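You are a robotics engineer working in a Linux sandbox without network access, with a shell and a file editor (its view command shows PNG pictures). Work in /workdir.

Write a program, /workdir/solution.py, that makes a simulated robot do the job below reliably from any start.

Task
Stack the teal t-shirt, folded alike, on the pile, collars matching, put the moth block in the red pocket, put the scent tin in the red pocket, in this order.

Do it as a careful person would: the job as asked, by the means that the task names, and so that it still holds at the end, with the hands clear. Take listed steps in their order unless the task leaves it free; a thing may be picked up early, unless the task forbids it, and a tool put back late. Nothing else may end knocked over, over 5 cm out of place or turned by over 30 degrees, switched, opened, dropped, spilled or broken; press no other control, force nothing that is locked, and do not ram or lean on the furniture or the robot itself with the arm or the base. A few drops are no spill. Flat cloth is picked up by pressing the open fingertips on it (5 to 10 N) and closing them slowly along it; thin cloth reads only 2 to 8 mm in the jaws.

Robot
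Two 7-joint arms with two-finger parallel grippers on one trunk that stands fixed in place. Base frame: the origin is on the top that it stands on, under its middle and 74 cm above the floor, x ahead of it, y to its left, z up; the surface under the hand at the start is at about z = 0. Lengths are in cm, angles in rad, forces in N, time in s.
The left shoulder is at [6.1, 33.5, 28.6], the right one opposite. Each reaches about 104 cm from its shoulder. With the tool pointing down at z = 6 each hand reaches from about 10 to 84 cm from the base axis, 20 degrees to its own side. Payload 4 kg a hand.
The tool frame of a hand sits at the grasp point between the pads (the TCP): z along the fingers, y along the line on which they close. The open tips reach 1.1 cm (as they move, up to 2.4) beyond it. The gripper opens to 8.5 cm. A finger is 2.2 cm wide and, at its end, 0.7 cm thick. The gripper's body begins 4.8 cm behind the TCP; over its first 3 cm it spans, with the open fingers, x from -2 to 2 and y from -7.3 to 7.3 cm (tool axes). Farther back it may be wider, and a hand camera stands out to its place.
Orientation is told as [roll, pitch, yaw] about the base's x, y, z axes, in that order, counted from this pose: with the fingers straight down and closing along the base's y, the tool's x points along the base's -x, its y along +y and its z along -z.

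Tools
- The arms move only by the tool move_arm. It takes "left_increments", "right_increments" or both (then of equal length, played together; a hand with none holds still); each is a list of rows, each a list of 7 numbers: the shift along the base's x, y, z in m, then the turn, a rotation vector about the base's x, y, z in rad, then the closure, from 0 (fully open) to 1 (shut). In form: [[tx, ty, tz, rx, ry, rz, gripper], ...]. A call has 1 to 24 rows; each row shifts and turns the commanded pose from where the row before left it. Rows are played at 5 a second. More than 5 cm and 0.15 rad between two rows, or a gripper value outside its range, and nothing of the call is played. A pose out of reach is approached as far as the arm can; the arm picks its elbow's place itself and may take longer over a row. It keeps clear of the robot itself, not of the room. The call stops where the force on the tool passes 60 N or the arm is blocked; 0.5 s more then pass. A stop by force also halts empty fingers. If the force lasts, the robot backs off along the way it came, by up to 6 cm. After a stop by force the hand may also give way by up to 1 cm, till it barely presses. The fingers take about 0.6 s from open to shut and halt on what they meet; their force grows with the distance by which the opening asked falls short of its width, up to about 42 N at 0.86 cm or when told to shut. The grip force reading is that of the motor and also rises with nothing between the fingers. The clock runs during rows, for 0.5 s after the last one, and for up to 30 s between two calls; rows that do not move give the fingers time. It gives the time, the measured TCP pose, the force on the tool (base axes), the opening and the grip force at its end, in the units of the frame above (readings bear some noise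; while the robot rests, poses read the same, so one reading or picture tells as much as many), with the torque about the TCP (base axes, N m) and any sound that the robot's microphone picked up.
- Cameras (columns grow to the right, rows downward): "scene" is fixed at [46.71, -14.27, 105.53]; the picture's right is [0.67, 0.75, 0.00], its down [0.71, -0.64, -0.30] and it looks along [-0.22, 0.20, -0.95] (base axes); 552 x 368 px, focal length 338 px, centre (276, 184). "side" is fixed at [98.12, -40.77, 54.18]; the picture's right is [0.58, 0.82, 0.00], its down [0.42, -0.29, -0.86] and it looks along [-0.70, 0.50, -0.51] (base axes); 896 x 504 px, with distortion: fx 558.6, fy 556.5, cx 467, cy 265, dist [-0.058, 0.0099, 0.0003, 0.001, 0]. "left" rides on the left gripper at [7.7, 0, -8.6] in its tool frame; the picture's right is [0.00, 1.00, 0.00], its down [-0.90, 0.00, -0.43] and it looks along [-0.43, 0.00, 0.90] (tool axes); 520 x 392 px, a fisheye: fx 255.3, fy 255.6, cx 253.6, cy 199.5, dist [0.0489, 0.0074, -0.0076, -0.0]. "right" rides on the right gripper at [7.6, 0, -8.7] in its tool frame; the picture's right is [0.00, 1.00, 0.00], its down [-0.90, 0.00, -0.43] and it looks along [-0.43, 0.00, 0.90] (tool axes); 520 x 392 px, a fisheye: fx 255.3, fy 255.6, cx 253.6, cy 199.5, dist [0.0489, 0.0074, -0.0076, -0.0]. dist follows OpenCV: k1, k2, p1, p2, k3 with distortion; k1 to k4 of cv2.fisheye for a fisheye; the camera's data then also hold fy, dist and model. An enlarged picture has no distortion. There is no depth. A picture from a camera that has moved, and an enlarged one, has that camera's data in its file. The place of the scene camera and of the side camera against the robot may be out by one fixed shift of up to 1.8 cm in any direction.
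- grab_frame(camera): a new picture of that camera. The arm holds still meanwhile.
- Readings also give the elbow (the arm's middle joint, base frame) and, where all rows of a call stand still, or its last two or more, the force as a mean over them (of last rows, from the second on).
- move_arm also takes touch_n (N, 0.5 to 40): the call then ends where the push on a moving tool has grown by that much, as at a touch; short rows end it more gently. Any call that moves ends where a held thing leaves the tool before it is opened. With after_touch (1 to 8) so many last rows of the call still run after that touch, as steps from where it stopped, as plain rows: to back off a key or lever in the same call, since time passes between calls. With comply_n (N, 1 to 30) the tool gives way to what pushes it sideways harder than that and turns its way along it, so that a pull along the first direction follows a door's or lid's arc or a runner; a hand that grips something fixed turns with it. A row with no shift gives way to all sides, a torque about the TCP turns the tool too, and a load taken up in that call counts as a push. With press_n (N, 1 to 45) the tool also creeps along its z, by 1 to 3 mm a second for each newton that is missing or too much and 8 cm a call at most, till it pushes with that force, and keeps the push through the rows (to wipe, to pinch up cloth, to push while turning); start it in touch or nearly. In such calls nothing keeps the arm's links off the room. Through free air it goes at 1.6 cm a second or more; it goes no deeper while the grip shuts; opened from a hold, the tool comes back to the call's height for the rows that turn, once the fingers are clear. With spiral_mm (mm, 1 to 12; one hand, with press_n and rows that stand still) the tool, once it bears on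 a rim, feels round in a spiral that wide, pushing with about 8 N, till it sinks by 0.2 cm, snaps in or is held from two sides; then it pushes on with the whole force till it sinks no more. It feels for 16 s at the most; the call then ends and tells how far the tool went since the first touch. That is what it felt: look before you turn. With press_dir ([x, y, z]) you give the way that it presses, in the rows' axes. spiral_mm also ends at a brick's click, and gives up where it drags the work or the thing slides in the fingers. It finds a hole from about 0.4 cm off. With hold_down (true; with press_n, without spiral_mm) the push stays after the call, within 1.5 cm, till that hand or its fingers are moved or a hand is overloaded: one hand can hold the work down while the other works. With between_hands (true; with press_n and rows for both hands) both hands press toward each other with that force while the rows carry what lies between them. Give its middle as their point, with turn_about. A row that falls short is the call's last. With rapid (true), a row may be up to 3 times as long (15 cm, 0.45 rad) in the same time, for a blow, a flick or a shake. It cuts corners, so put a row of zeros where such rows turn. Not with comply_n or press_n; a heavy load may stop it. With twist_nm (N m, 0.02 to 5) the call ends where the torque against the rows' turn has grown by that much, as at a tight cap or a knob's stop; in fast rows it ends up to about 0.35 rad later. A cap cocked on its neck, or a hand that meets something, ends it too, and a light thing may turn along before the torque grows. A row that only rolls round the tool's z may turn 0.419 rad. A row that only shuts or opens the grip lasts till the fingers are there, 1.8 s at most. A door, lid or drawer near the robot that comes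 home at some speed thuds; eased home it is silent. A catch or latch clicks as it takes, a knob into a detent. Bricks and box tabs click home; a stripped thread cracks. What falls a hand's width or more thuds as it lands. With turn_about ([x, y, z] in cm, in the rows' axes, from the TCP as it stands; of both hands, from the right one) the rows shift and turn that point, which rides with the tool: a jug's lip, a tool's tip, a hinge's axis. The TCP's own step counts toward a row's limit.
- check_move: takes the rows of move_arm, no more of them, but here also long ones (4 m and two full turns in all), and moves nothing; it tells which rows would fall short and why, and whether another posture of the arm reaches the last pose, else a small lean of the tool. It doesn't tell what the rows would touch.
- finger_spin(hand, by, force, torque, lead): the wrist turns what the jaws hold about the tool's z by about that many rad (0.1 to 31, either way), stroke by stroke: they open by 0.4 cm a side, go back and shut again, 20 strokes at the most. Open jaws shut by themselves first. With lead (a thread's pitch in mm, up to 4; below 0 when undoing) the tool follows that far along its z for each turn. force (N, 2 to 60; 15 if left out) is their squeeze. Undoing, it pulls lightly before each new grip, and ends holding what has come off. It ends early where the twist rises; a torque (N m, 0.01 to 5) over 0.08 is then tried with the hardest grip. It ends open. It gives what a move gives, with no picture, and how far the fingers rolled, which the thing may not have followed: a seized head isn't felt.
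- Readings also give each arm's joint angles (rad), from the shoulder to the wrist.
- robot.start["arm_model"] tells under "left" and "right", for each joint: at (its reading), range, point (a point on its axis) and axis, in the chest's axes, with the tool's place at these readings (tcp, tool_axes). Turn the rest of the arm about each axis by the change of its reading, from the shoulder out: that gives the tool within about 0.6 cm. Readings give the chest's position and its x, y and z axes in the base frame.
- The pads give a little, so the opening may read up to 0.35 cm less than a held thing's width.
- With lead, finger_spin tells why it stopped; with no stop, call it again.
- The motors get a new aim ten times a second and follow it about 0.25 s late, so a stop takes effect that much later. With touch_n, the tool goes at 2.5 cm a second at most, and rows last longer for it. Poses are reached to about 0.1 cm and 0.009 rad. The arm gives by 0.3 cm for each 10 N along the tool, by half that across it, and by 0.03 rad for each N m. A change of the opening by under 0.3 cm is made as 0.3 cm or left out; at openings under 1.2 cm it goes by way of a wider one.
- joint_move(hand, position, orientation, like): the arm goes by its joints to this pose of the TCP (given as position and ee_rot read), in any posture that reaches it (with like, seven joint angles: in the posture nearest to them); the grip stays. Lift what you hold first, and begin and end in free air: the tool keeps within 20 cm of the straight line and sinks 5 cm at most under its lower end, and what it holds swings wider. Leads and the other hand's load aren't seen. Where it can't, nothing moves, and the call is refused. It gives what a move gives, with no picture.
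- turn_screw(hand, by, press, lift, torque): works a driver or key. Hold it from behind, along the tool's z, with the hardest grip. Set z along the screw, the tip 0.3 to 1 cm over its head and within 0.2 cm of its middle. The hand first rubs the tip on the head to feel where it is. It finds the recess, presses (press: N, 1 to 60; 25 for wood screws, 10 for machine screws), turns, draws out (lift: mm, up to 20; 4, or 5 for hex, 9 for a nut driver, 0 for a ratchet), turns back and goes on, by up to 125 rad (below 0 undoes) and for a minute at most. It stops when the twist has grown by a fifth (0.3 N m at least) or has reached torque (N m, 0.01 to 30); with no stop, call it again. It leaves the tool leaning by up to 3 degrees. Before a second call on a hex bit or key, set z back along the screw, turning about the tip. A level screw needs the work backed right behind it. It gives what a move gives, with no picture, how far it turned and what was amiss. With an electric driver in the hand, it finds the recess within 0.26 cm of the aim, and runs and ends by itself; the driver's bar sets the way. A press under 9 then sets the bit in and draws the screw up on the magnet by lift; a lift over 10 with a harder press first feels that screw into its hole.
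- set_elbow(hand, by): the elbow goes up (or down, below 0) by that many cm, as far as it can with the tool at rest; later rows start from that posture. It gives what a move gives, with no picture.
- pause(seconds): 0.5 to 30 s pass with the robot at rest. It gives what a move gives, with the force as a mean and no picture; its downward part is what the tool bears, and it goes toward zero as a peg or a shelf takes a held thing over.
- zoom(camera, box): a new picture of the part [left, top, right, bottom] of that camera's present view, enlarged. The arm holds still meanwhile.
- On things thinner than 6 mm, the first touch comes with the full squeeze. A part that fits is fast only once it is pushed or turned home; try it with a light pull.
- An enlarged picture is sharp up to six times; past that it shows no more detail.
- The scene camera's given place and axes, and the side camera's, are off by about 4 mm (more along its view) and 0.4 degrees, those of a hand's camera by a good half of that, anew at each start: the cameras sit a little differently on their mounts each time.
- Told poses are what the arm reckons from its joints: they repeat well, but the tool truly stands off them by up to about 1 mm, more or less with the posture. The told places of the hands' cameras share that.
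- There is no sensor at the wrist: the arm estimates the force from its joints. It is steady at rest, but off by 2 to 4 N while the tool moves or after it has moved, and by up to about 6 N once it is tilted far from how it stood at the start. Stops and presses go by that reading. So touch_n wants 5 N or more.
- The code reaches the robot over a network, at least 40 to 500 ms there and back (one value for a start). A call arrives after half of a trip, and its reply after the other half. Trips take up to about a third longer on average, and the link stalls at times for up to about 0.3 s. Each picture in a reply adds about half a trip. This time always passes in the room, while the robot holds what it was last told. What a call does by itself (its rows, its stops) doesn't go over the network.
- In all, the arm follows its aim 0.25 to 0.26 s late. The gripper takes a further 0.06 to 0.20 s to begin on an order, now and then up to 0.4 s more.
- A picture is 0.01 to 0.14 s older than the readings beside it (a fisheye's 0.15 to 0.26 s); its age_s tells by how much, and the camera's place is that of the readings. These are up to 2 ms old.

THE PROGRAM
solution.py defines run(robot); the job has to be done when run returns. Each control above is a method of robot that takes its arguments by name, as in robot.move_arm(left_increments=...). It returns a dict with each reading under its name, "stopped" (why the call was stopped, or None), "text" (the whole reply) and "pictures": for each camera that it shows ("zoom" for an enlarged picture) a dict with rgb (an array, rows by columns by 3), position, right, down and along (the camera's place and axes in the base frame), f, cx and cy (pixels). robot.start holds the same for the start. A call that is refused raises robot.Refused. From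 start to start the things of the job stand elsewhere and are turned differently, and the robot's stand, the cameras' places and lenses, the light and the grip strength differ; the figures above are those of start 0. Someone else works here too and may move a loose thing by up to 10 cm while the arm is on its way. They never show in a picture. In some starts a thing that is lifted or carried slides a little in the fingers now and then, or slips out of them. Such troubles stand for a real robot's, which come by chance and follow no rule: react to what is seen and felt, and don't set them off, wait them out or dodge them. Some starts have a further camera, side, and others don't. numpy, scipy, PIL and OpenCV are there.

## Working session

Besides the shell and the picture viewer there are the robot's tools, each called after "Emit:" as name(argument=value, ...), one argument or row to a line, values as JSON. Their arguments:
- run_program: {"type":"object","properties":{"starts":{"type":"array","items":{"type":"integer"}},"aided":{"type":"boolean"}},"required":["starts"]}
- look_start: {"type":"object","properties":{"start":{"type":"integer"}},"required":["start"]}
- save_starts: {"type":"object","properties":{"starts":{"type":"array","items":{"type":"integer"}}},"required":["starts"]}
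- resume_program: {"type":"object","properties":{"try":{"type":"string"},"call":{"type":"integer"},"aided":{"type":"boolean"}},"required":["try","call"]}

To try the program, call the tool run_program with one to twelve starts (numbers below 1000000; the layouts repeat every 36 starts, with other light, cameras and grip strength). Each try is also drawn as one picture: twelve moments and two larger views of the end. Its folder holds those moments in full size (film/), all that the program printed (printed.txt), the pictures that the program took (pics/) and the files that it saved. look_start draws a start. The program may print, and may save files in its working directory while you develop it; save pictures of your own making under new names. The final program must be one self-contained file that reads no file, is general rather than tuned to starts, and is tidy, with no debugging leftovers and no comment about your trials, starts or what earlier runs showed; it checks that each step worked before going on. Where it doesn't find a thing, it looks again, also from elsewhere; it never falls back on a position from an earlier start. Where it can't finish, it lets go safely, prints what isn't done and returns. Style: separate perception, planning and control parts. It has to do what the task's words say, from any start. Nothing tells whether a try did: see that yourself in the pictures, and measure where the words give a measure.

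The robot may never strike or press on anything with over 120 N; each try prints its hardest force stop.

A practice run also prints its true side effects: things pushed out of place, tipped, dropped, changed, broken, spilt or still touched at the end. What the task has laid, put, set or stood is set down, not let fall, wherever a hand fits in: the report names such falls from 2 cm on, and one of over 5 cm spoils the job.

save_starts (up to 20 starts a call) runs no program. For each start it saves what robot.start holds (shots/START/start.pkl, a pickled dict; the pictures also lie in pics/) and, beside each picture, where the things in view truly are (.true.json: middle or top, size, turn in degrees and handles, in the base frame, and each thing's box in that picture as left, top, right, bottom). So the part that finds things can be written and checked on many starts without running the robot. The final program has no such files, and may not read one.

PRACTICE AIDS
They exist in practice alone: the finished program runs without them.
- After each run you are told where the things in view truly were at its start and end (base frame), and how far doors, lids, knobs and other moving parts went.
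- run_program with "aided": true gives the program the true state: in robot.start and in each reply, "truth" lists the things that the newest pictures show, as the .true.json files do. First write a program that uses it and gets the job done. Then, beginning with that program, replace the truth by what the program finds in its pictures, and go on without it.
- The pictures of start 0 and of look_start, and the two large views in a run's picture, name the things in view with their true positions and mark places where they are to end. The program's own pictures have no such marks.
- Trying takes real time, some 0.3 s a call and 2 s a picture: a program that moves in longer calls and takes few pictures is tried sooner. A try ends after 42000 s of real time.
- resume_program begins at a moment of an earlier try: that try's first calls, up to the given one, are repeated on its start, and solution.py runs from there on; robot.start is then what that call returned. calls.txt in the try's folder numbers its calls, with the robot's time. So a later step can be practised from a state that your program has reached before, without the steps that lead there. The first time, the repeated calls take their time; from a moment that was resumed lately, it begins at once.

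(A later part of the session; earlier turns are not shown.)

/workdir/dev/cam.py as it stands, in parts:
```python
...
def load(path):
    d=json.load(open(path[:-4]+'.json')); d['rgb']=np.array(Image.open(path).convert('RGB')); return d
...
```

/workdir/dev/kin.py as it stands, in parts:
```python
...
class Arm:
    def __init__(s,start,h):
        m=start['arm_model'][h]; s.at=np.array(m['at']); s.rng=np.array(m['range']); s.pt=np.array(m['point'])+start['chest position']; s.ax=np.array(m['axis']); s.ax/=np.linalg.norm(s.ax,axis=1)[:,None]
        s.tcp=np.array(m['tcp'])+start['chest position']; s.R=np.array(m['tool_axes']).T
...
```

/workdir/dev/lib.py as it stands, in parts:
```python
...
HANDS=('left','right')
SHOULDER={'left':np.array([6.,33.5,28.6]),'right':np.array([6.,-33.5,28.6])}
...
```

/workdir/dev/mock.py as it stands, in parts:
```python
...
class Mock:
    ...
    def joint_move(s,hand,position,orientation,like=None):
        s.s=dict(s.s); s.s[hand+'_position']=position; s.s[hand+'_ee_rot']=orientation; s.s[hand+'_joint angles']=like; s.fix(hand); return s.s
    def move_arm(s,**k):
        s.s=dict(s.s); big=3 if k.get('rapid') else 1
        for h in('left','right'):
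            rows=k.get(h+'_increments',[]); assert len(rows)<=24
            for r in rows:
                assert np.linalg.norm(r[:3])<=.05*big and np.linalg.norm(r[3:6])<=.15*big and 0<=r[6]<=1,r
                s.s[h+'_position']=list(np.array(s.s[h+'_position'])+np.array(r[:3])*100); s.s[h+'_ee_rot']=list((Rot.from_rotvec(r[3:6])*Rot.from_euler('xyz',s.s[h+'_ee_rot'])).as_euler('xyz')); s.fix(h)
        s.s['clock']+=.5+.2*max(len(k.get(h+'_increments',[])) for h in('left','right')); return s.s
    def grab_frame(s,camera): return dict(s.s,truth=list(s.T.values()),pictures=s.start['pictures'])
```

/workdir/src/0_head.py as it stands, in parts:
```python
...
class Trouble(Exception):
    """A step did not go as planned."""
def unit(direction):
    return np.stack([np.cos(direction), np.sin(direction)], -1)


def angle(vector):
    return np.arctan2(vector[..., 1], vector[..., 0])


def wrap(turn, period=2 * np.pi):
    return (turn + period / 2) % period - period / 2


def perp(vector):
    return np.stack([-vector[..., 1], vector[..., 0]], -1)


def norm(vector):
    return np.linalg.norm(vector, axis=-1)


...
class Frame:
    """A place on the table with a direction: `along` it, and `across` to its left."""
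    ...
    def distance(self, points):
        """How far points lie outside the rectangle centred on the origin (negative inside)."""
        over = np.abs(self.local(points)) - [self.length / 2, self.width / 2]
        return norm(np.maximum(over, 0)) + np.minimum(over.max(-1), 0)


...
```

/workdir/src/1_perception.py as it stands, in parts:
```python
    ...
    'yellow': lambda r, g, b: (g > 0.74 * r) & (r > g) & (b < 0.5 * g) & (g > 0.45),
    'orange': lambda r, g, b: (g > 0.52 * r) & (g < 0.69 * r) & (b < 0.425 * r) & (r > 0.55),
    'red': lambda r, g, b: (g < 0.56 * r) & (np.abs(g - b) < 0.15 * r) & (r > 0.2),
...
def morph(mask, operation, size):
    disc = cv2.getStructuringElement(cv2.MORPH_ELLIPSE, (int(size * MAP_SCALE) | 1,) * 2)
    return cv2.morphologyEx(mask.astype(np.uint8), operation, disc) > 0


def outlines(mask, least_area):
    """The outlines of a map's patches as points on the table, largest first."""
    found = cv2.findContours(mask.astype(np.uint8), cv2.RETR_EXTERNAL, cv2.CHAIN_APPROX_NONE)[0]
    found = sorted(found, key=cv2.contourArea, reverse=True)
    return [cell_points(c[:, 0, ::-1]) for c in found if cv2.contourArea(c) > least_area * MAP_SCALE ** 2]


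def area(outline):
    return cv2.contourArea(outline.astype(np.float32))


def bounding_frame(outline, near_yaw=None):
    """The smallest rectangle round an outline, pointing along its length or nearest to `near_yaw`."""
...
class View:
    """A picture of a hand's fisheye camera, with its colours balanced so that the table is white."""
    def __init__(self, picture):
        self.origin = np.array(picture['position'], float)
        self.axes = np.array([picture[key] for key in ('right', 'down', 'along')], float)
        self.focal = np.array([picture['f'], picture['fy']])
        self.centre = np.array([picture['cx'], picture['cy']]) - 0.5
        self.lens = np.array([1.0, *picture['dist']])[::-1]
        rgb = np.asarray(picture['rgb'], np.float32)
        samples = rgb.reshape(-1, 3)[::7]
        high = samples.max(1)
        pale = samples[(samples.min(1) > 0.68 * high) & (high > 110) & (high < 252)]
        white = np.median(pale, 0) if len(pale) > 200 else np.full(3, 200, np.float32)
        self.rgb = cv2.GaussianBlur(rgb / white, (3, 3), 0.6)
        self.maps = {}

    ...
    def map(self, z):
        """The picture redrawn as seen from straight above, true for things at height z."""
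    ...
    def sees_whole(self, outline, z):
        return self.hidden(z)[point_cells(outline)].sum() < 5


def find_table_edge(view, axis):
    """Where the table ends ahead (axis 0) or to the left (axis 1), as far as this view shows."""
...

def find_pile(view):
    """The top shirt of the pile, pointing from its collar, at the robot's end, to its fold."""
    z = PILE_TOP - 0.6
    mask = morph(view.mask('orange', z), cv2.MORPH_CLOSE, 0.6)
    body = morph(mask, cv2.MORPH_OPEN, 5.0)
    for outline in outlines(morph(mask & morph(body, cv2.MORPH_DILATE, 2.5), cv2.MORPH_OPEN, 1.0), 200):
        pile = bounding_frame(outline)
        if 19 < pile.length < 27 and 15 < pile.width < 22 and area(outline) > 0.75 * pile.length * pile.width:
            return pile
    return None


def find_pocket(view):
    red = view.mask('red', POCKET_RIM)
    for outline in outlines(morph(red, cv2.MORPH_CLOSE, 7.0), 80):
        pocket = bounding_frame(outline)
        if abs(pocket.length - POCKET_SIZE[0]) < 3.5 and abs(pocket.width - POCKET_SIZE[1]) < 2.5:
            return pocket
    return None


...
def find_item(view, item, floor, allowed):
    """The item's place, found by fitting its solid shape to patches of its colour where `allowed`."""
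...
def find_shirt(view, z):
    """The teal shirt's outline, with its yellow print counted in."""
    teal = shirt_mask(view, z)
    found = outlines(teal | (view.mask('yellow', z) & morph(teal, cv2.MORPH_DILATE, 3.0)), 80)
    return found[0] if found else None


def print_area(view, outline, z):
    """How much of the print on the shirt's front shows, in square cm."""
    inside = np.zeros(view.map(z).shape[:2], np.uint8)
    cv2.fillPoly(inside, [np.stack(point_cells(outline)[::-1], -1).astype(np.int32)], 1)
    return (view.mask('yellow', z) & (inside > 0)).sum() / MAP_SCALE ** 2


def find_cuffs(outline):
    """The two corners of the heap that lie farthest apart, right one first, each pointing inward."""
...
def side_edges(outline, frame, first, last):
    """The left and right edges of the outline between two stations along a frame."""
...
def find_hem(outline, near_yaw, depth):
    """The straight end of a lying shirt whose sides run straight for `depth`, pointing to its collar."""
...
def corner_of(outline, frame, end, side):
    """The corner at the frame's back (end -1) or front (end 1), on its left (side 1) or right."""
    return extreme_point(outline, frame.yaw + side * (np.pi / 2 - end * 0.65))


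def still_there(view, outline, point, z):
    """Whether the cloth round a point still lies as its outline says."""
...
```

View /workdir/tmp/m.png

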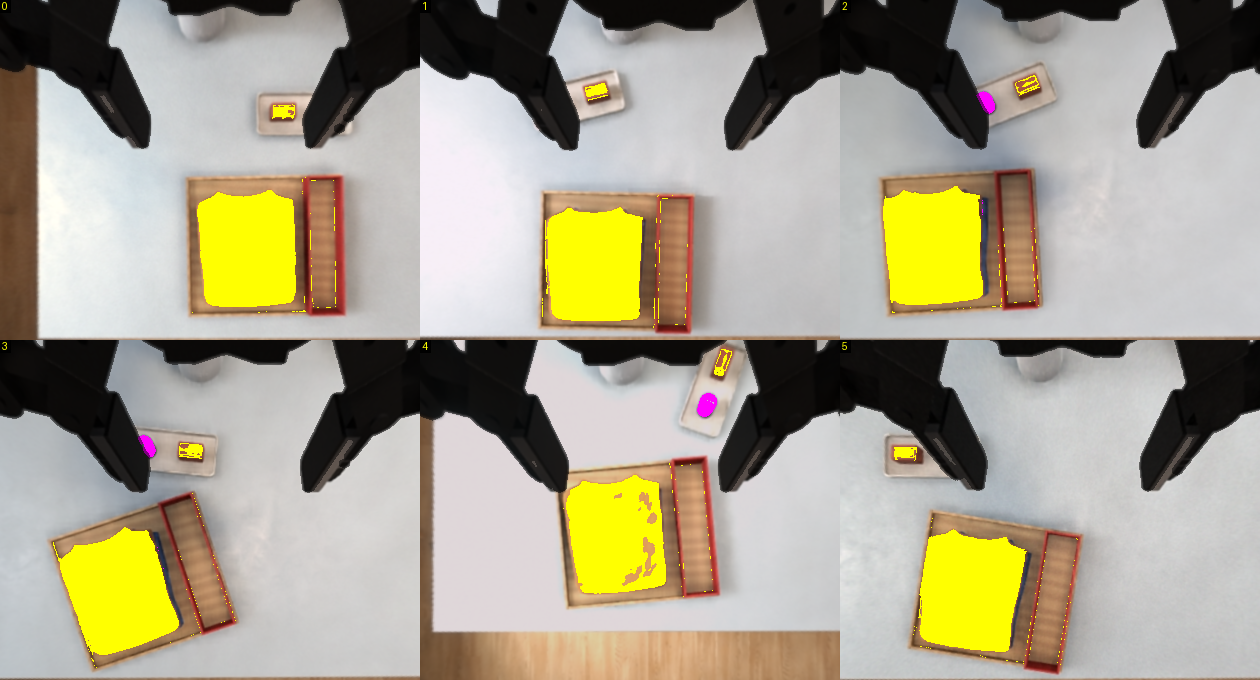

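```bash
cd /workdir && python3 - <<'E'
import re
p='src/1_perception.py'; s=open(p).read()
s=s.replace(" & (high > 110) & (high < 252)]"," & (high > 110)]")
old=s[s.index("def find_pile(view):"):s.index("def find_pocket(view):")]
new='''def find_pile(view):
    """The top shirt of the pile, pointing from its collar, at the robot's end, to its fold."""
    z = PILE_TOP - 0.6
    red, _, blue = np.moveaxis(view.map(z), -1, 0)
    orange = view.mask('orange', z)
    core = morph(orange, cv2.MORPH_OPEN, 6.0)
    if not core.any():
        return None
    paleness = blue / (red + 1e-6)
    for limit in np.percentile(paleness[core], (40, 15, 3)) + 0.06:
        mask = morph(orange & (paleness < limit), cv2.MORPH_CLOSE, 0.6)
        body = morph(morph(mask, cv2.MORPH_OPEN, 5.0), cv2.MORPH_DILATE, 2.5)
        for outline in outlines(morph(mask & body, cv2.MORPH_OPEN, 1.0), 200):
            pile = bounding_frame(outline)
            if 19 < pile.length < 25 and 15 < pile.width < 21 and area(outline) > 0.8 * pile.length * pile.width:
                return pile
    return None


'''
s=s.replace(old,new).replace("(g < 0.69 * r) & (b < 0.425 * r)","(g < 0.72 * r) & (b < 0.48 * r)")
open(p,'w').write(s)
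E
cat > src/2_planning.py <<'E'


# ------------------------------------------------------------------------------- planning

LEANS = np.array(sorted(np.arange(-1.0, 1.4, 0.02), key=abs))
UPRIGHT = np.zeros(2)
SHIRT_SHAPE = ((0, 16), (12, 16), (24, 21), (31, 22.5), (37, 18), (SHIRT_LENGTH, 6))
SLEEVE_STATION = 28.0
TUNE = dict(cuff=(1.8, 2.4), sleeve='arm', slant=0.6, bite=3.0, tilt=0.7, release='draw', hem_bite=2.2, lead=0.0)


@dataclass
class Pose:
    """A hand: where its shut fingertips are, the heading of its camera side, the lean of its
    fingers (a level vector as long as the angle, pointing where the tips do) and its opening."""
    xy: np.ndarray
    z: float
    heading: float
    lean: np.ndarray = field(default_factory=lambda: UPRIGHT)
    gap: float = 0.0

    def but(self, **changes):
        return replace(self, **changes)

    def moved(self, shift=0.0, rise=0.0, **changes):
        return replace(self, xy=self.xy + shift, z=self.z + rise, **changes)

    def towards(self, other, share):
        return Pose(**{key: value + (getattr(other, key) - value) * share for key, value in vars(self).items()})

    @property
    def rotation(self):
        return leaning(self.lean) * Rotation.from_euler('z', self.heading + np.pi)

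    @property
    def tcp(self):
        return np.r_[self.xy, self.z] + TCP_TO_TIP * self.rotation.apply([0, 0, 1])


@dataclass
class Pinch:
    """An open hand on the cloth, and its slide while it shuts, which keeps one finger in place."""
    pose: Pose
    slide: np.ndarray


@dataclass
class Table:
    far: float
    left: float
    obstacles: list

    def room(self, points):
        """How far points are from obstacles; cloth may lie somewhat nearer to the table's edges."""
        edges = [self.far + 2 - points[..., 0], self.left + 2 - points[..., 1]]
        return np.min(edges + [obstacle.distance(points) for obstacle in self.obstacles], 0)


def leaning(lean):
    return Rotation.from_rotvec([lean[1], -lean[0], 0])


def bearing(hand, xy):
    return angle(xy - SHOULDER[hand][:2])


def within_reach(hand, xy, z, lean):
    """Whether the arm, with its elbow up, reaches these fingertip places with room to spare."""
    tilt = norm(lean)
    level = np.sinc(tilt / np.pi)[..., None] * lean
    out = xy - WRIST_TO_TIP * level - SHOULDER[hand][:2]
    up = z + WRIST_TO_TIP * np.cos(tilt) - SHOULDER[hand][2]
    radius = norm(out) + 1e-6
    span = np.hypot(radius, up)
    bend = np.arccos(np.clip((span ** 2 + FOREARM ** 2 - UPPER_ARM ** 2) / (2 * span * FOREARM), -1, 1))
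    pitch = np.arctan2(up, radius) - bend
    wrist = np.cos(pitch) * (out * level).sum(-1) / radius - np.sin(pitch) * np.cos(tilt)
    return (span > 25.5) & (span < 71.5) & (radius > 14) & (wrist > np.cos(1.9))


def least_lean(hand, xy, z, axis, base=UPRIGHT):
    """The smallest lean along `axis`, on top of `base`, that brings a place within reach."""
    fits = within_reach(hand, xy[..., None, :], z, base + LEANS[:, None] * axis[..., None, :])
    return np.where(fits.any(-1), LEANS[fits.argmax(-1)], np.inf)


def reaching(hand, pose, axis=None):
    """The pose with as much more lean as the arm needs: along `axis` if that serves, else outward."""
    for way in ([] if axis is None else [axis]) + [unit(bearing(hand, pose.xy))]:
        amount = least_lean(hand, pose.xy, pose.z, way, pose.lean)
        if np.isfinite(amount):
            return pose.but(lean=pose.lean + amount * way)
    raise Trouble(f'the {hand} hand cannot reach {np.round(pose.xy)}')


def look_pose(hand, xy, z):
    return reaching(hand, Pose(np.asarray(xy, float) - [5, 0], z, 0.0, np.array([0.12, 0]), FULL_GAP))


def plan_pinch(hand, anchor, inward, gap, near_heading, lean=0.0):
    """A pinch with one finger on `anchor` and the other closing on it in the direction `inward`.

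    The hand leans only about its closing line, so that both fingertips bear on the table."""
    heading = near_heading + wrap(inward + np.pi / 2 - near_heading, np.pi)
    heading = bearing(hand, anchor) + wrap(heading - bearing(hand, anchor))
    pose = Pose(anchor - unit(inward) * gap / 2, 0.5, heading, lean * unit(heading), gap)
    return Pinch(reaching(hand, pose, unit(heading)), unit(inward) * (gap / 2 - 0.25))


def plan_cuff_pinches(right, left):
    line = angle(left.origin - right.origin)
    pinches = {}
    for hand, corner, depth in (('right', right, TUNE['cuff'][0]), ('left', left, TUNE['cuff'][1])):
        point = corner.at(depth)
        heading = line - np.pi / 2 if within_reach(hand, point, 0.5, UPRIGHT) else bearing(hand, point)
        pinches[hand] = Pinch(reaching(hand, Pose(point, 0.5, heading, gap=4.0), unit(heading)), np.zeros(2))
    return pinches


def plan_hem_pinches(outline, hem):
    near_heading = hem.yaw - np.pi / 2 if hem.yaw > 0 else hem.yaw + np.pi / 2
    pinches = {}
    for hand, side in SIDE.items():
        anchor = corner_of(outline, hem, -1, side) + TUNE['hem_bite'] * hem.along - 1.6 * side * hem.across
        pinches[hand] = plan_pinch(hand, anchor, hem.yaw, TUNE['hem_bite'] + 1.0, near_heading)
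    return pinches


def plan_side_pinches(outline, shirt, side):
    """The right hand takes the hem's corner on this side of the shirt, the left hand the sleeve."""
    inward = shirt.yaw - side * np.pi / 2
    corner = corner_of(outline, shirt, -1, side) + 2.2 * shirt.along + 2.2 * unit(inward)
    sleeve = side_edges(outline, shirt, SLEEVE_STATION - 1, SLEEVE_STATION + 1.1)[:, 1 if side > 0 else 2]
    reach = np.abs(sleeve).mean()
    anchor, gap = (reach - 2.8, 4.0) if TUNE['sleeve'] == 'edge' else (min(reach - 3.0, 16.5), 4.0)
    return {'right': plan_pinch('right', corner, inward, 3.4, shirt.yaw),
            'left': plan_pinch('left', shirt.at(SLEEVE_STATION, side * anchor), inward, gap, shirt.yaw)}


def plan_shoulder_pinches(outline, strip):
    pinches = {}
    for hand, side in SIDE.items():
        outward = strip.yaw + side * TUNE['slant']
        corner = corner_of(outline, strip, 1, side)
        anchor = corner - TUNE['bite'] * unit(outward) - side * strip.across * max(0, 1.6 - TUNE['bite'] * np.sin(TUNE['slant']))
        pinches[hand] = plan_pinch(hand, anchor, outward + np.pi, TUNE['bite'] + 1.5, outward + side * np.pi / 2, -0.1)
    return pinches


def abreast(held, middle, facing, span, z, turn):
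    """Both hands side by side, facing one way, each turned by `turn` from its pose in `held`."""
    return {hand: reaching(hand, Pose(middle + side * span / 2 * perp(unit(facing)), z, held[hand].heading + turn))
            for hand, side in SIDE.items()}


def stance(held):
    """The middle of two hands, the way that they face, and their span."""
    line = held['left'].xy - held['right'].xy
    return (held['left'].xy + held['right'].xy) / 2, angle(perp(-line)), norm(line)


def plan_shake_out(held, table):
    """Lift the shirt by its cuffs, stretch it and draw it leftward, so that its hem lies out flat."""
    middle, facing, _ = stance(held)
    x = min(table.far - 25, 46.0)
    y = next((y for y in range(-12, 20) if table.room(np.array([[x - 13, y + 8], [x + 4, y + 8]])).min() > 5), 0)
    turn = -np.pi / 2 - facing
    start = np.array([x, y], float)
    lift = [{hand: pose.but(z=10.0) for hand, pose in held.items()},
            abreast(held, (middle + start) / 2, facing + 0.3 * turn, 32, 34, 0.3 * turn),
            abreast(held, start, -np.pi / 2, 42, 36, turn)]
    lay = [abreast(held, start + [0, 4], -np.pi / 2, 42, 29, turn),
           abreast(held, start + [0, 33], -np.pi / 2, 38, 3, turn)]
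    right = lay[-1]['right']
    lay[-1]['right'] = reaching('right', right.but(lean=np.array([0, 0.35])))
    return lift, lay


def choose_folding_site(table):
    """Where the hem's middle is to lie, and the shirt's direction: in the clear and in easy reach."""
    grid = np.meshgrid(np.arange(16, 38.0), np.arange(-8, 28.0), np.arange(0, 0.75, 0.05))
    x, y, yaw = (values.ravel() for values in grid)
    sites = Frame(np.c_[x, y], yaw)
    room = np.min([table.room(sites.at(a, side * b)) for a, b in SHIRT_SHAPE for side in (1, -1)], 0)
    cost = np.maximum(3.5 - room, 0) ** 2 + 0.1 * (yaw - 0.3) ** 2 - 0.002 * np.minimum(room, 6)
    for side in (1, -1):
        hand = 'left' if side > 0 else 'right'
        corner = sites.at(2, side * 14.5)
        cost += 0.5 * least_lean(hand, corner, 1.0, unit(bearing(hand, corner))) ** 2
        cost += least_lean('right', corner, 0.5, sites.along) ** 2
        cost += least_lean('left', sites.at(SLEEVE_STATION, side * 20), 0.5, sites.along) ** 2
        cost += least_lean(hand, sites.at(40.5, side * 8.5), 0.5, perp(unit(yaw + side * TUNE['slant']))) ** 2
    left_corner = sites.at(2, 14.5)
    cost += 0.01 * np.maximum(23 - norm(left_corner - SHOULDER['left'][:2]), 0) ** 2
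    cost += 10 * np.maximum(bearing('right', left_corner) - 1.3, 0) ** 2
    best = cost.argmin()
    return Frame(sites.origin[best], yaw[best])


def plan_lay_flat(held, site):
    """Lift the shirt by its hem, turn it to the site and draw it back, so that it trails out flat."""
    middle, facing, span = stance(held)
    turn = wrap(site.yaw - facing)
    above = (middle + 12 * unit(facing)) * 0.6 + site.at(46) * 0.4
    lift = [abreast(held, middle + 8 * unit(facing), facing, span, 18, 0),
            abreast(held, above, facing + turn / 2, span + 0.5, 44, turn / 2),
            abreast(held, site.at(48), site.yaw, span + 1, 45, turn)]
    lay = [abreast(held, site.at(station), site.yaw, span + stretch, z, turn)
           for station, z, stretch in ((44, 38, 1), (26, 20, 1), (6, 3, 0.5), (2, 1, 0))]
    return lift, lay


def plan_side_fold(held, shirt, side, half_width):
    """Arcs that turn one side of the shirt over, so that its fold lies `half_width` from the middle."""
    slack = {'right': 1.4, 'left': 2.0}
    stops = []
    for phase in np.linspace(0, np.pi, 7)[1:]:
        stops.append({})
        for hand, pose in held.items():
            radius = side * shirt.local(pose.xy)[1] - half_width - slack[hand] / 2
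            shift = -side * shirt.across * radius * (1 - np.cos(phase))
            rise = max(0.8 * radius, 2.5) * np.sin(phase) + 1.1 * phase / np.pi
            stops[-1][hand] = reaching(hand, pose.moved(shift, rise))
    return stops


def by_shoulders(held, middle, facing, z, bend):
    """Both hands at the shoulders of the folded strip, turned so that the cloth leaves them untwisted.

    `bend` goes from -1 (the strip lies behind them) by 0 (it hangs) to 1 (it lies ahead)."""
    span, slant = stance(held)[2] + 0.6, TUNE['slant']
    poses = {}
    for hand, side in SIDE.items():
        hanging = max(slant, 0.25) * unit(facing - side * np.pi / 2)
        lying = TUNE['tilt'] * unit(facing - side * max(slant, 0.4)) if bend > 0 else held[hand].lean
        heading = facing + side * (np.pi / 2 - bend * slant)
        xy = middle + side * span / 2 * perp(unit(facing))
        poses[hand] = reaching(hand, Pose(xy, z, heading, hanging + abs(bend) * (lying - hanging)))
    return poses


def plan_strip_lift(held, strip):
    middle, facing, _ = stance(held)
    hang = strip.local(middle)[0]
    return [by_shoulders(held, middle - back * unit(facing), facing, z, bend)
            for back, z, bend in ((2, 6, -0.7), (11, 20, -0.1), (20, hang + PILE_TOP + 3, 0))]


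def plan_stacking(held, strip, pile):
    """Set the strip's hem on the pile's collar end, pay it out to the far edge and bring the collar back."""
    hang = strip.local(stance(held)[0])[0]
    size = pile.length + 1.1
    collar = -size / 2
    hem = collar + 2 * size - strip.length + 0.5 + TUNE['lead']
    fold = size / 2
    grip = collar + strip.length - hang
    turning = hang - (fold - hem) + 1.0
    stops = ((hem - 1, hang + 3, 0), (hem + 3, hang - 1.5, 0), (fold, turning, 0),
             (fold - 7, turning - 4.5, 0.3), (grip + 3, 5.5, 0.8), (grip, 2.0, 1))
    return [by_shoulders(held, pile.at(station), pile.yaw, PILE_TOP + z, bend) for station, z, bend in stops]


def misfits(outline, pile):
    """By how much the shirt overhangs the pile at its collar end, far end, right and left side."""
    local = pile.local(outline)
    return np.array([-local[:, 0].min(), local[:, 0].max(), -local[:, 1].min(), local[:, 1].max()]) \
        - np.repeat([pile.length / 2 + 0.4, pile.width / 2 + 0.3], 2)


def plan_grasp(item, place, floor):
    """The right hand round an item, closing along its length and leaning as little as it can."""
    outward = bearing('right', place.origin)
    headings = outward + (np.array([0, 0.3, -0.3, 0.6, -0.6]) if item.is_round
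                          else wrap(place.yaw + np.array([1, -1]) * np.pi / 2 - outward))
    leans = least_lean('right', np.tile(place.origin, (len(headings), 1)), 1.0, unit(headings))
    best = np.argmin(np.abs(leans) + 0.05 * np.abs(headings - outward))
    if not np.isfinite(leans[best]):
        raise Trouble(f'the {item.name} is out of reach')
    z = floor + 0.3 + 1.1 * abs(np.sin(leans[best]))
    return Pose(place.origin, z, headings[best], leans[best] * unit(headings[best]), item.length + 2.0)


def plan_delivery(held, floor, pocket, pile, station):
    """The way from a grasp to just over the pocket, entering by its near end, and the pose to let go in."""
    away = pocket.across * -np.sign(pocket.local(pile.origin)[1])
    lean = held.lean @ unit(held.heading)
    heading = angle(away if lean < 0.05 else -away)
    down = Pose(pocket.at(station), held.z - floor + POCKET_FLOOR, heading, lean * unit(heading), held.gap)
    low, high = held.but(z=held.z + 2.5), down.moved(rise=POCKET_RIM + 1.0)
    gate = high.but(xy=pocket.at(-pocket.length / 2 - 6))
    way = [low.towards(gate, share).but(z=high.z) for share in np.linspace(0.25, 1, 4)]
    return [reaching('right', pose) for pose in [low, *way, high]], down
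E
cat > src/3_control.py <<'E'


# -------------------------------------------------------------------------------- control

class Arms:
    """Moves the two hands through poses and reads what they feel and see."""

    def __init__(self, robot):
        self.robot = robot
        self.reading = robot.start
        self.gap = {hand: self.width(hand) for hand in HANDS}

    def width(self, hand):
        return self.reading[f'{hand}_grip_width']

    def pose(self, hand):
        rotation = Rotation.from_euler('xyz', self.reading[f'{hand}_ee_rot'])
        fingers = rotation.apply([0, 0, -1])
        lean = fingers[:2] / np.sinc(np.arccos(np.clip(-fingers[2], -1, 1)) / np.pi)
        tip = np.array(self.reading[f'{hand}_position']) + TCP_TO_TIP * fingers
        heading = angle((leaning(lean).inv() * rotation).apply([-1, 0, 0]))
        by_wrist = bearing(hand, tip[:2]) - SIDE[hand] * self.reading[f'{hand}_joint angles'][6]
        return Pose(tip[:2], tip[2], by_wrist + wrap(heading - by_wrist), lean, self.gap[hand])

    def poses(self):
        return {hand: self.pose(hand) for hand in HANDS}

    def look(self, hand):
        return View(self.robot.grab_frame(camera=hand)['pictures'][hand])

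    def swing(self, hand, pose):
        """Takes an empty hand through free air to a pose, with its elbow up."""
        out = bearing(hand, pose.xy - WRIST_TO_TIP * pose.lean)
        posture = [-SIDE[hand] * out, 0.4, 0, 1.6, 0, 0.9, -SIDE[hand] * (pose.heading - out)]
        try:
            self.reading = self.robot.joint_move(hand=hand, position=pose.tcp.tolist(),
                                                 orientation=pose.rotation.as_euler('xyz').tolist(),
                                                 like=[float(joint) for joint in posture])
        except self.robot.Refused:
            self.follow({hand: pose})

    @staticmethod
    def rows_between(start, goal, step, count):
        """Equally many rows for each hand, at least `count` and none longer than `step`."""
        while True:
            rows = {}
            for hand in start:
                path = [start[hand].towards(goal[hand], share) for share in np.linspace(0, 1, count + 1)]
                rows[hand] = np.array([[*(b.tcp - a.tcp) / 100, *(b.rotation * a.rotation.inv()).as_rotvec(),
                                        np.clip(1 - b.gap / FULL_GAP, 0, 1)] for a, b in zip(path, path[1:])])
            every = np.vstack(list(rows.values()))
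            turning = max(abs(goal[hand].heading - start[hand].heading) for hand in start) / count
            excess = max(norm(every[:, :3]).max() * 100 / step, norm(every[:, 3:6]).max() / 0.148, turning)
            if excess <= 1:
                return rows
            count = max(count + 1, int(count * excess))

    def follow(self, *stops, step=4.9, counts=(), **options):
        """Moves one or both hands through stops; `counts` are the least rows for the first legs."""
        now = {hand: self.pose(hand) for hand in stops[0]}
        rows = {hand: [] for hand in now}
        for index, stop in enumerate(stops):
            leg = self.rows_between(now, stop, step, counts[index] if index < len(counts) else 1)
            for hand in rows:
                rows[hand] += leg[hand].tolist()
            now = stop
        for first in range(0, len(next(iter(rows.values()))), 24):
            self.reading = self.robot.move_arm(
                **{f'{hand}_increments': rows[hand][first:first + 24] for hand in rows}, **options)
            self.gap.update({hand: pose.gap for hand, pose in now.items()})
            if self.reading['stopped']:
                if 'touch_n' not in options:
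                    raise Trouble(f'a move was stopped: {self.reading["stopped"]}')
                return

    def miss(self, goals):
        """How far the hands are from where they should be."""
        return max(norm(self.pose(hand).tcp - goal.tcp) for hand, goal in goals.items())

    def rise(self, z):
        low = {hand: reaching(hand, pose.but(z=z)) for hand, pose in self.poses().items() if pose.z < z - 1}
        if low:
            self.follow(low)

    def pinch(self, pinches, surface):
        """Lowers the open fingertips onto the cloth and shuts them along it under a light push."""
        down = {hand: pinch.pose.but(z=surface + 0.7 + 1.1 * np.sin(norm(pinch.pose.lean)))
                for hand, pinch in pinches.items()}
        above = {hand: pose.moved(rise=4.5) for hand, pose in down.items()}
        self.follow(above)
        if self.miss(above) > 1.0:
            raise Trouble('the hands did not get to the cloth')
        self.follow(down)
        now = self.poses()
        shut = {hand: now[hand].moved(pinch.slide, gap=0.0) for hand, pinch in pinches.items()}
        self.follow(now, shut, counts=(2, 5), press_n=7)
        self.check_cloth()
        return self.poses()

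    def check_cloth(self):
        for hand in HANDS:
            if self.width(hand) < 0.08:
                raise Trouble(f'the {hand} hand holds no cloth')

    def carry(self, stops, **options):
        self.follow(*stops, **options)
        self.check_cloth()

    def unpinch(self, ways, sweep):
        """Opens both hands towards the cloth's free edge and strokes the pinched tuck flat that way."""
        now = self.poses()
        self.follow(*({hand: now[hand].moved(way * shift, rise, gap=5.0) for hand, way in ways.items()}
                      for shift, rise in ((2.3, 0), (2.3 + sweep, 0.3), (3.0 + sweep, 7))), counts=(3, 2))

    def let_go(self, surface):
        """Lowers whatever the hands still hold, opens them and lifts them clear."""
        for hand in HANDS:
            pose = self.pose(hand)
            if pose.gap < self.width(hand) - 0.08 and pose.z > surface + 3:
                self.follow({hand: reaching(hand, pose.but(z=surface + 2))}, touch_n=10)
        self.follow({hand: pose.but(gap=max(self.width(hand) + 1.5, 5.0)) for hand, pose in self.poses().items()})
        self.rise(16)
E
cat > src/4_job.py <<'E'


# -------------------------------------------------------------------------------- the job

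class Job:
    """Looks, decides what comes next, has it done, and looks again."""

    LOOKOUTS = ((31, -28), (50, -35), (28, -52), (24, -12), (48, -12), (50, -56))

    def __init__(self, robot):
        self.arms = Arms(robot)
        self.table = self.pile = self.pocket = None
        self.shirt_at = np.array([44.0, 32.0])
        self.flat = None
        self.places = {}

    def look_down(self, hand, xy, z=44.0):
        """A picture from above a place, with the other hand out of the way."""
        other = 'left' if hand == 'right' else 'right'
        rest = look_pose(other, (38, SIDE[other] * 36), 36.0)
        self.arms.rise(15)
        if self.arms.miss({other: rest}) > 12:
            self.arms.swing(other, rest)
        if self.arms.width(hand) < FULL_GAP - 0.5:
            self.arms.follow({hand: self.arms.pose(hand).moved(rise=1.0, gap=FULL_GAP)})
        self.arms.swing(hand, look_pose(hand, xy, z))
        return self.arms.look(hand)

    # the scene

    def on_table(self, point):
        return point[0] < self.table.far and self.pile.distance(point) > 2 and self.pocket.distance(point) > 1

    def survey(self):
        views = []
        for lookout in self.LOOKOUTS:
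            views.append(self.look_down('right', lookout))
            self.pocket = find_pocket(views[-1])
            self.pile = find_pile(views[-1])
            if self.pile and self.pocket:
                break
        else:
            raise Trouble('the pile and the red pocket were not found')
        views.append(self.look_down('right', self.pile.at(0, 4), 38.0))
        self.update_tray(views[-1])
        far = find_table_edge(views[-1], 0)
        view = self.look_down('left', self.shirt_at)
        self.table = Table(max(far, find_table_edge(view, 0)), find_table_edge(view, 1), [])
        outline = find_shirt(view, 0.3)
        if outline is not None:
            self.shirt_at = outline.mean(0)
        for item in (BLOCK, TIN):
            found = (find_item(view, item, DISH_FLOOR, self.on_table) for view in views)
            self.places[item] = next((place for place in found if place), None) or self.locate(item)
        self.table.obstacles = self.obstacles()

    def update_tray(self, view):
        self.pocket = find_pocket(view) or self.pocket
        self.pile = find_pile(view) or self.pile
        if abs(self.pile.yaw - self.pocket.yaw) < 0.08:
            self.pile.yaw = self.pocket.yaw

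    def obstacles(self):
        block, tin = (self.places[item].origin for item in (BLOCK, TIN))
        return [Frame((block + tin) / 2, angle(tin - block), *DISH_SIZE),
                replace(self.pocket, length=self.pocket.length + 1.5, width=self.pocket.width + 1.5),
                Frame(SHOULDER['left'][:2], 0.0, 11, 11), Frame(np.array([2.0, 0.0]), 0.0, 11, 10)]

    # the shirt

    def see_shirt(self):
        """A view from right above the shirt, and its outline."""
        for spot in (None, None, (44, 30), (40, 0), (30, 40), None):
            aim = self.shirt_at if spot is None else np.array(spot, float)
            view = self.look_down('left', aim)
            outline = find_shirt(view, 0.3)
            if outline is not None:
                self.shirt_at = (outline.min(0) + outline.max(0)) / 2
                is_heap = np.ptp(outline, axis=0).max() < 32
                if view.sees_whole(outline, 0.3) and norm(self.shirt_at - aim) < (4 if is_heap else 12):
                    return view, outline
        raise Trouble('the teal t-shirt was not found')

    def take_cloth(self, pinches, outline, surface=0.0, hover=15.0, first='left'):
        """Goes to both pinches, makes sure that the cloth has not been moved meanwhile, and takes it."""
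        for hand in sorted(HANDS, key=lambda hand: hand != first):
            self.arms.swing(hand, reaching(hand, pinches[hand].pose.but(z=hover)))
        for hand in HANDS:
            if not still_there(self.arms.look(hand), outline, pinches[hand].pose.xy, surface + 0.3):
                raise Trouble('the shirt has been moved')
        return self.arms.pinch(pinches, surface)

    def shake_out(self, outline):
        held = self.take_cloth(plan_cuff_pinches(*find_cuffs(outline)), outline, hover=19.0)
        lift, lay = plan_shake_out(held, self.table)
        self.arms.carry(lift)
        self.arms.carry(lay)
        now = self.arms.poses()
        self.arms.follow({hand: pose.but(gap=7.0) for hand, pose in now.items()},
                         {hand: pose.moved([1.5 * SIDE[hand], 0], 7, gap=7.0) for hand, pose in now.items()})
        self.shirt_at = stance(now)[0] - [0, 11]
        self.flat = None

    def lay_flat(self, outline, hem):
        site = choose_folding_site(self.table)
        held = self.take_cloth(plan_hem_pinches(outline, hem), outline)
        lift, lay = plan_lay_flat(held, site)
        self.arms.carry(lift)
        self.arms.carry(lay)
        self.arms.unpinch({hand: -site.along for hand in HANDS}, 1.5)
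        self.shirt_at = site.at(SHIRT_LENGTH / 2)
        self.flat = site

    def fold_side(self, outline, shirt, side, half_width):
        held = self.take_cloth(plan_side_pinches(outline, shirt, side), outline)
        self.arms.carry(plan_side_fold(held, shirt, side, half_width), step=3.5)
        self.arms.unpinch({hand: -side * shirt.across for hand in HANDS}, 2.0)

    def stack(self, outline, strip):
        held = self.take_cloth(plan_shoulder_pinches(outline, strip), outline, surface=0.4)
        self.arms.carry(plan_strip_lift(held, strip), step=4.0)
        stops = plan_stacking(held, strip, self.pile)
        self.arms.carry([stops[0], stops[0]], step=4.0, counts=(1, 4))
        self.hook('hanging')
        self.arms.carry(stops[1:3], step=3.0)
        self.hook('turning')
        self.arms.carry(stops[3:], step=3.0)
        self.hook('laid')
        ways = {hand: -unit(self.pile.yaw - side * TUNE['slant']) for hand, side in SIDE.items()}
        if TUNE['release'] == 'sweep':
            self.arms.unpinch(ways, 2.5)
        else:
            now = self.arms.poses()
            self.arms.follow(*({hand: now[hand].moved(way * shift, rise, gap=2.2) for hand, way in ways.items()}
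                               for shift, rise in ((0, 0.2), (0.5, 0.3), (4.5, 1.0), (6, 7))), counts=(1, 2, 2))

    def hook(self, name):
        pass

    def advance_shirt(self):
        """Does the step that the shirt's present shape calls for; true once it has been stacked."""
        view, outline = self.see_shirt()
        goal = self.pile.width + 0.3
        shirt = self.flat and find_hem(outline, self.flat.yaw, 21)
        if shirt and shirt.length > SHIRT_LENGTH - 4 and print_area(view, outline, 0.3) < 8:
            if shirt.width > 29:
                self.flat = shirt
                self.fold_side(outline, shirt, -1, goal / 2)
                return False
            if shirt.width > goal + 3.5 and self.flat.width:
                body = replace(self.flat, origin=shirt.at(0, (shirt.width - self.flat.width) / 2))
                folded = shirt.width - self.flat.width / 2
                self.fold_side(outline, body, 1, (goal * 1.5 - folded) / 2 - goal / 8 + folded / 4 - folded / 4 + goal / 8)
                return False
            strip = find_hem(outline, shirt.yaw, 36)
            if strip and abs(strip.width - goal) < 3.5:
                self.stack(outline, strip)
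                return True
        for yaw in (1.6, 1.2, 0.8, 0.4, 0.0, -0.4, -0.8, -1.2, -1.6):
            hem = find_hem(outline, yaw, 13)
            if hem and 28 < hem.width < 35:
                self.lay_flat(outline, hem)
                return False
        self.shake_out(outline)
        return False

    def stack_shirt(self):
        for _ in range(9):
            try:
                if self.advance_shirt():
                    break
            except Trouble as trouble:
                print(f'Trying again: {trouble}.')
                self.arms.let_go(0.0)
        else:
            raise Trouble('the t-shirt could not be folded')
        view = self.look_down('right', self.pile.origin, 34.0)
        outline = find_shirt(view, PILE_TOP + 1)
        if outline is None:
            raise Trouble('the t-shirt is not on the pile')
        print('misfits', misfits(outline, self.pile).round(1), 'print', print_area(view, outline, PILE_TOP + 1))
        self.hook('stacked')

    # the block and the tin

    def locate(self, item):
        known = self.places.get(item)
        for spot in ([] if known is None else [known.origin + [4, 0]]) + list(self.LOOKOUTS):
            place = find_item(self.look_down('right', spot, 36.0), item, DISH_FLOOR, self.on_table)
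            if place:
                return place
        raise Trouble(f'the {item.name} was not found')

    def pick(self, item):
        """Hovers over the item till it is seen right under the hand, then takes it."""
        arms = self.arms
        for _ in range(4):
            grasp = plan_grasp(item, self.places[item], DISH_FLOOR)
            hover = reaching('right', grasp.moved(-9 * grasp.lean, 9.0))
            arms.swing('right', hover)
            place = find_item(arms.look('right'), item, DISH_FLOOR, self.on_table)
            is_under = place and norm(place.origin - grasp.xy) < 2.5
            self.places[item] = place or self.locate(item)
            if is_under:
                break
        else:
            raise Trouble(f'the {item.name} does not keep its place')
        grasp = plan_grasp(item, place, DISH_FLOOR)
        arms.follow({'right': grasp.moved(-3.5 * grasp.lean, 3.5)})
        arms.follow({'right': grasp}, touch_n=10)
        if arms.miss({'right': grasp}) > 0.6:
            raise Trouble(f'the fingers did not get round the {item.name}')
        arms.follow({'right': grasp.but(gap=item.length - 0.75)}, counts=(3,))
        self.check_held(item)
        return grasp.but(gap=item.length - 0.75)

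    def check_held(self, item):
        if abs(self.arms.width('right') - item.length) > 0.5:
            raise Trouble(f'the {item.name} is not in the hand')

    def in_pocket(self, item):
        view = self.look_down('right', self.pocket.origin, 26.0)
        self.pocket = find_pocket(view) or self.pocket
        return find_item(view, item, POCKET_FLOOR, lambda point: self.pocket.distance(point) < 0) is not None

    def stow(self, item, station):
        arms = self.arms
        for _ in range(5):
            if self.in_pocket(item):
                return
            try:
                way, down = plan_delivery(self.pick(item), DISH_FLOOR, self.pocket, self.pile, station)
                arms.follow(*({'right': pose} for pose in way), step=3.5)
                self.check_held(item)
                arms.follow({'right': down}, touch_n=9)
                if arms.miss({'right': down}) > 1.6:
                    raise Trouble(f'the {item.name} did not get into the pocket')
                opened = arms.pose('right').but(gap=item.length + 1.5)
                arms.follow({'right': opened}, {'right': opened.moved(-6 * opened.lean, 6.0)}, counts=(3,))
            except Trouble as trouble:
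                print(f'Trying again: {trouble}.')
                arms.let_go(0.0)
        raise Trouble(f'the {item.name} was not seen in the pocket')


def run(robot):
    job = Job(robot)
    steps = [('finding the things', job.survey),
             ('stacking the teal t-shirt on the pile', job.stack_shirt),
             ('putting the moth block in the red pocket', lambda: job.stow(BLOCK, 3.0)),
             ('putting the scent tin in the red pocket', lambda: job.stow(TIN, -6.0))]
    for index, (_, step) in enumerate(steps):
        try:
            step()
        except (Trouble, robot.Refused) as trouble:
            print(f'Stopped: {trouble}. Not done: {"; ".join(name for name, _ in steps[index:])}.')
            job.arms.let_go(0.0)
            return
    print('Done.')
E
python3 - <<'E'
p='/workdir/src/4_job.py'; s=open(p).read()
s=s.replace("(goal * 1.5 - folded) / 2 - goal / 8 + folded / 4 - folded / 4 + goal / 8","goal / 2 + (goal / 2 - folded) / 2")
open(p,'w').write(s)
import pickle,numpy as np
st=pickle.load(open('/workdir/shots/0/start.pkl','rb')); print(st['arm_model']['left']['range'],st['arm_model']['right']['range'])
E
```

```text
[[-3.05433, 3.05433], [-2.19911, 2.19911], [-3.05433, 3.05433], [0.03491, 2.53073], [-3.05433, 3.05433], [-2.04204, 2.04204], [-3.05433, 3.05433]] [[-3.05433, 3.05433], [-2.19911, 2.19911], [-3.05433, 3.05433], [0.03491, 2.53073], [-3.05433, 3.05433], [-2.04204, 2.04204], [-3.05433, 3.05433]]
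```

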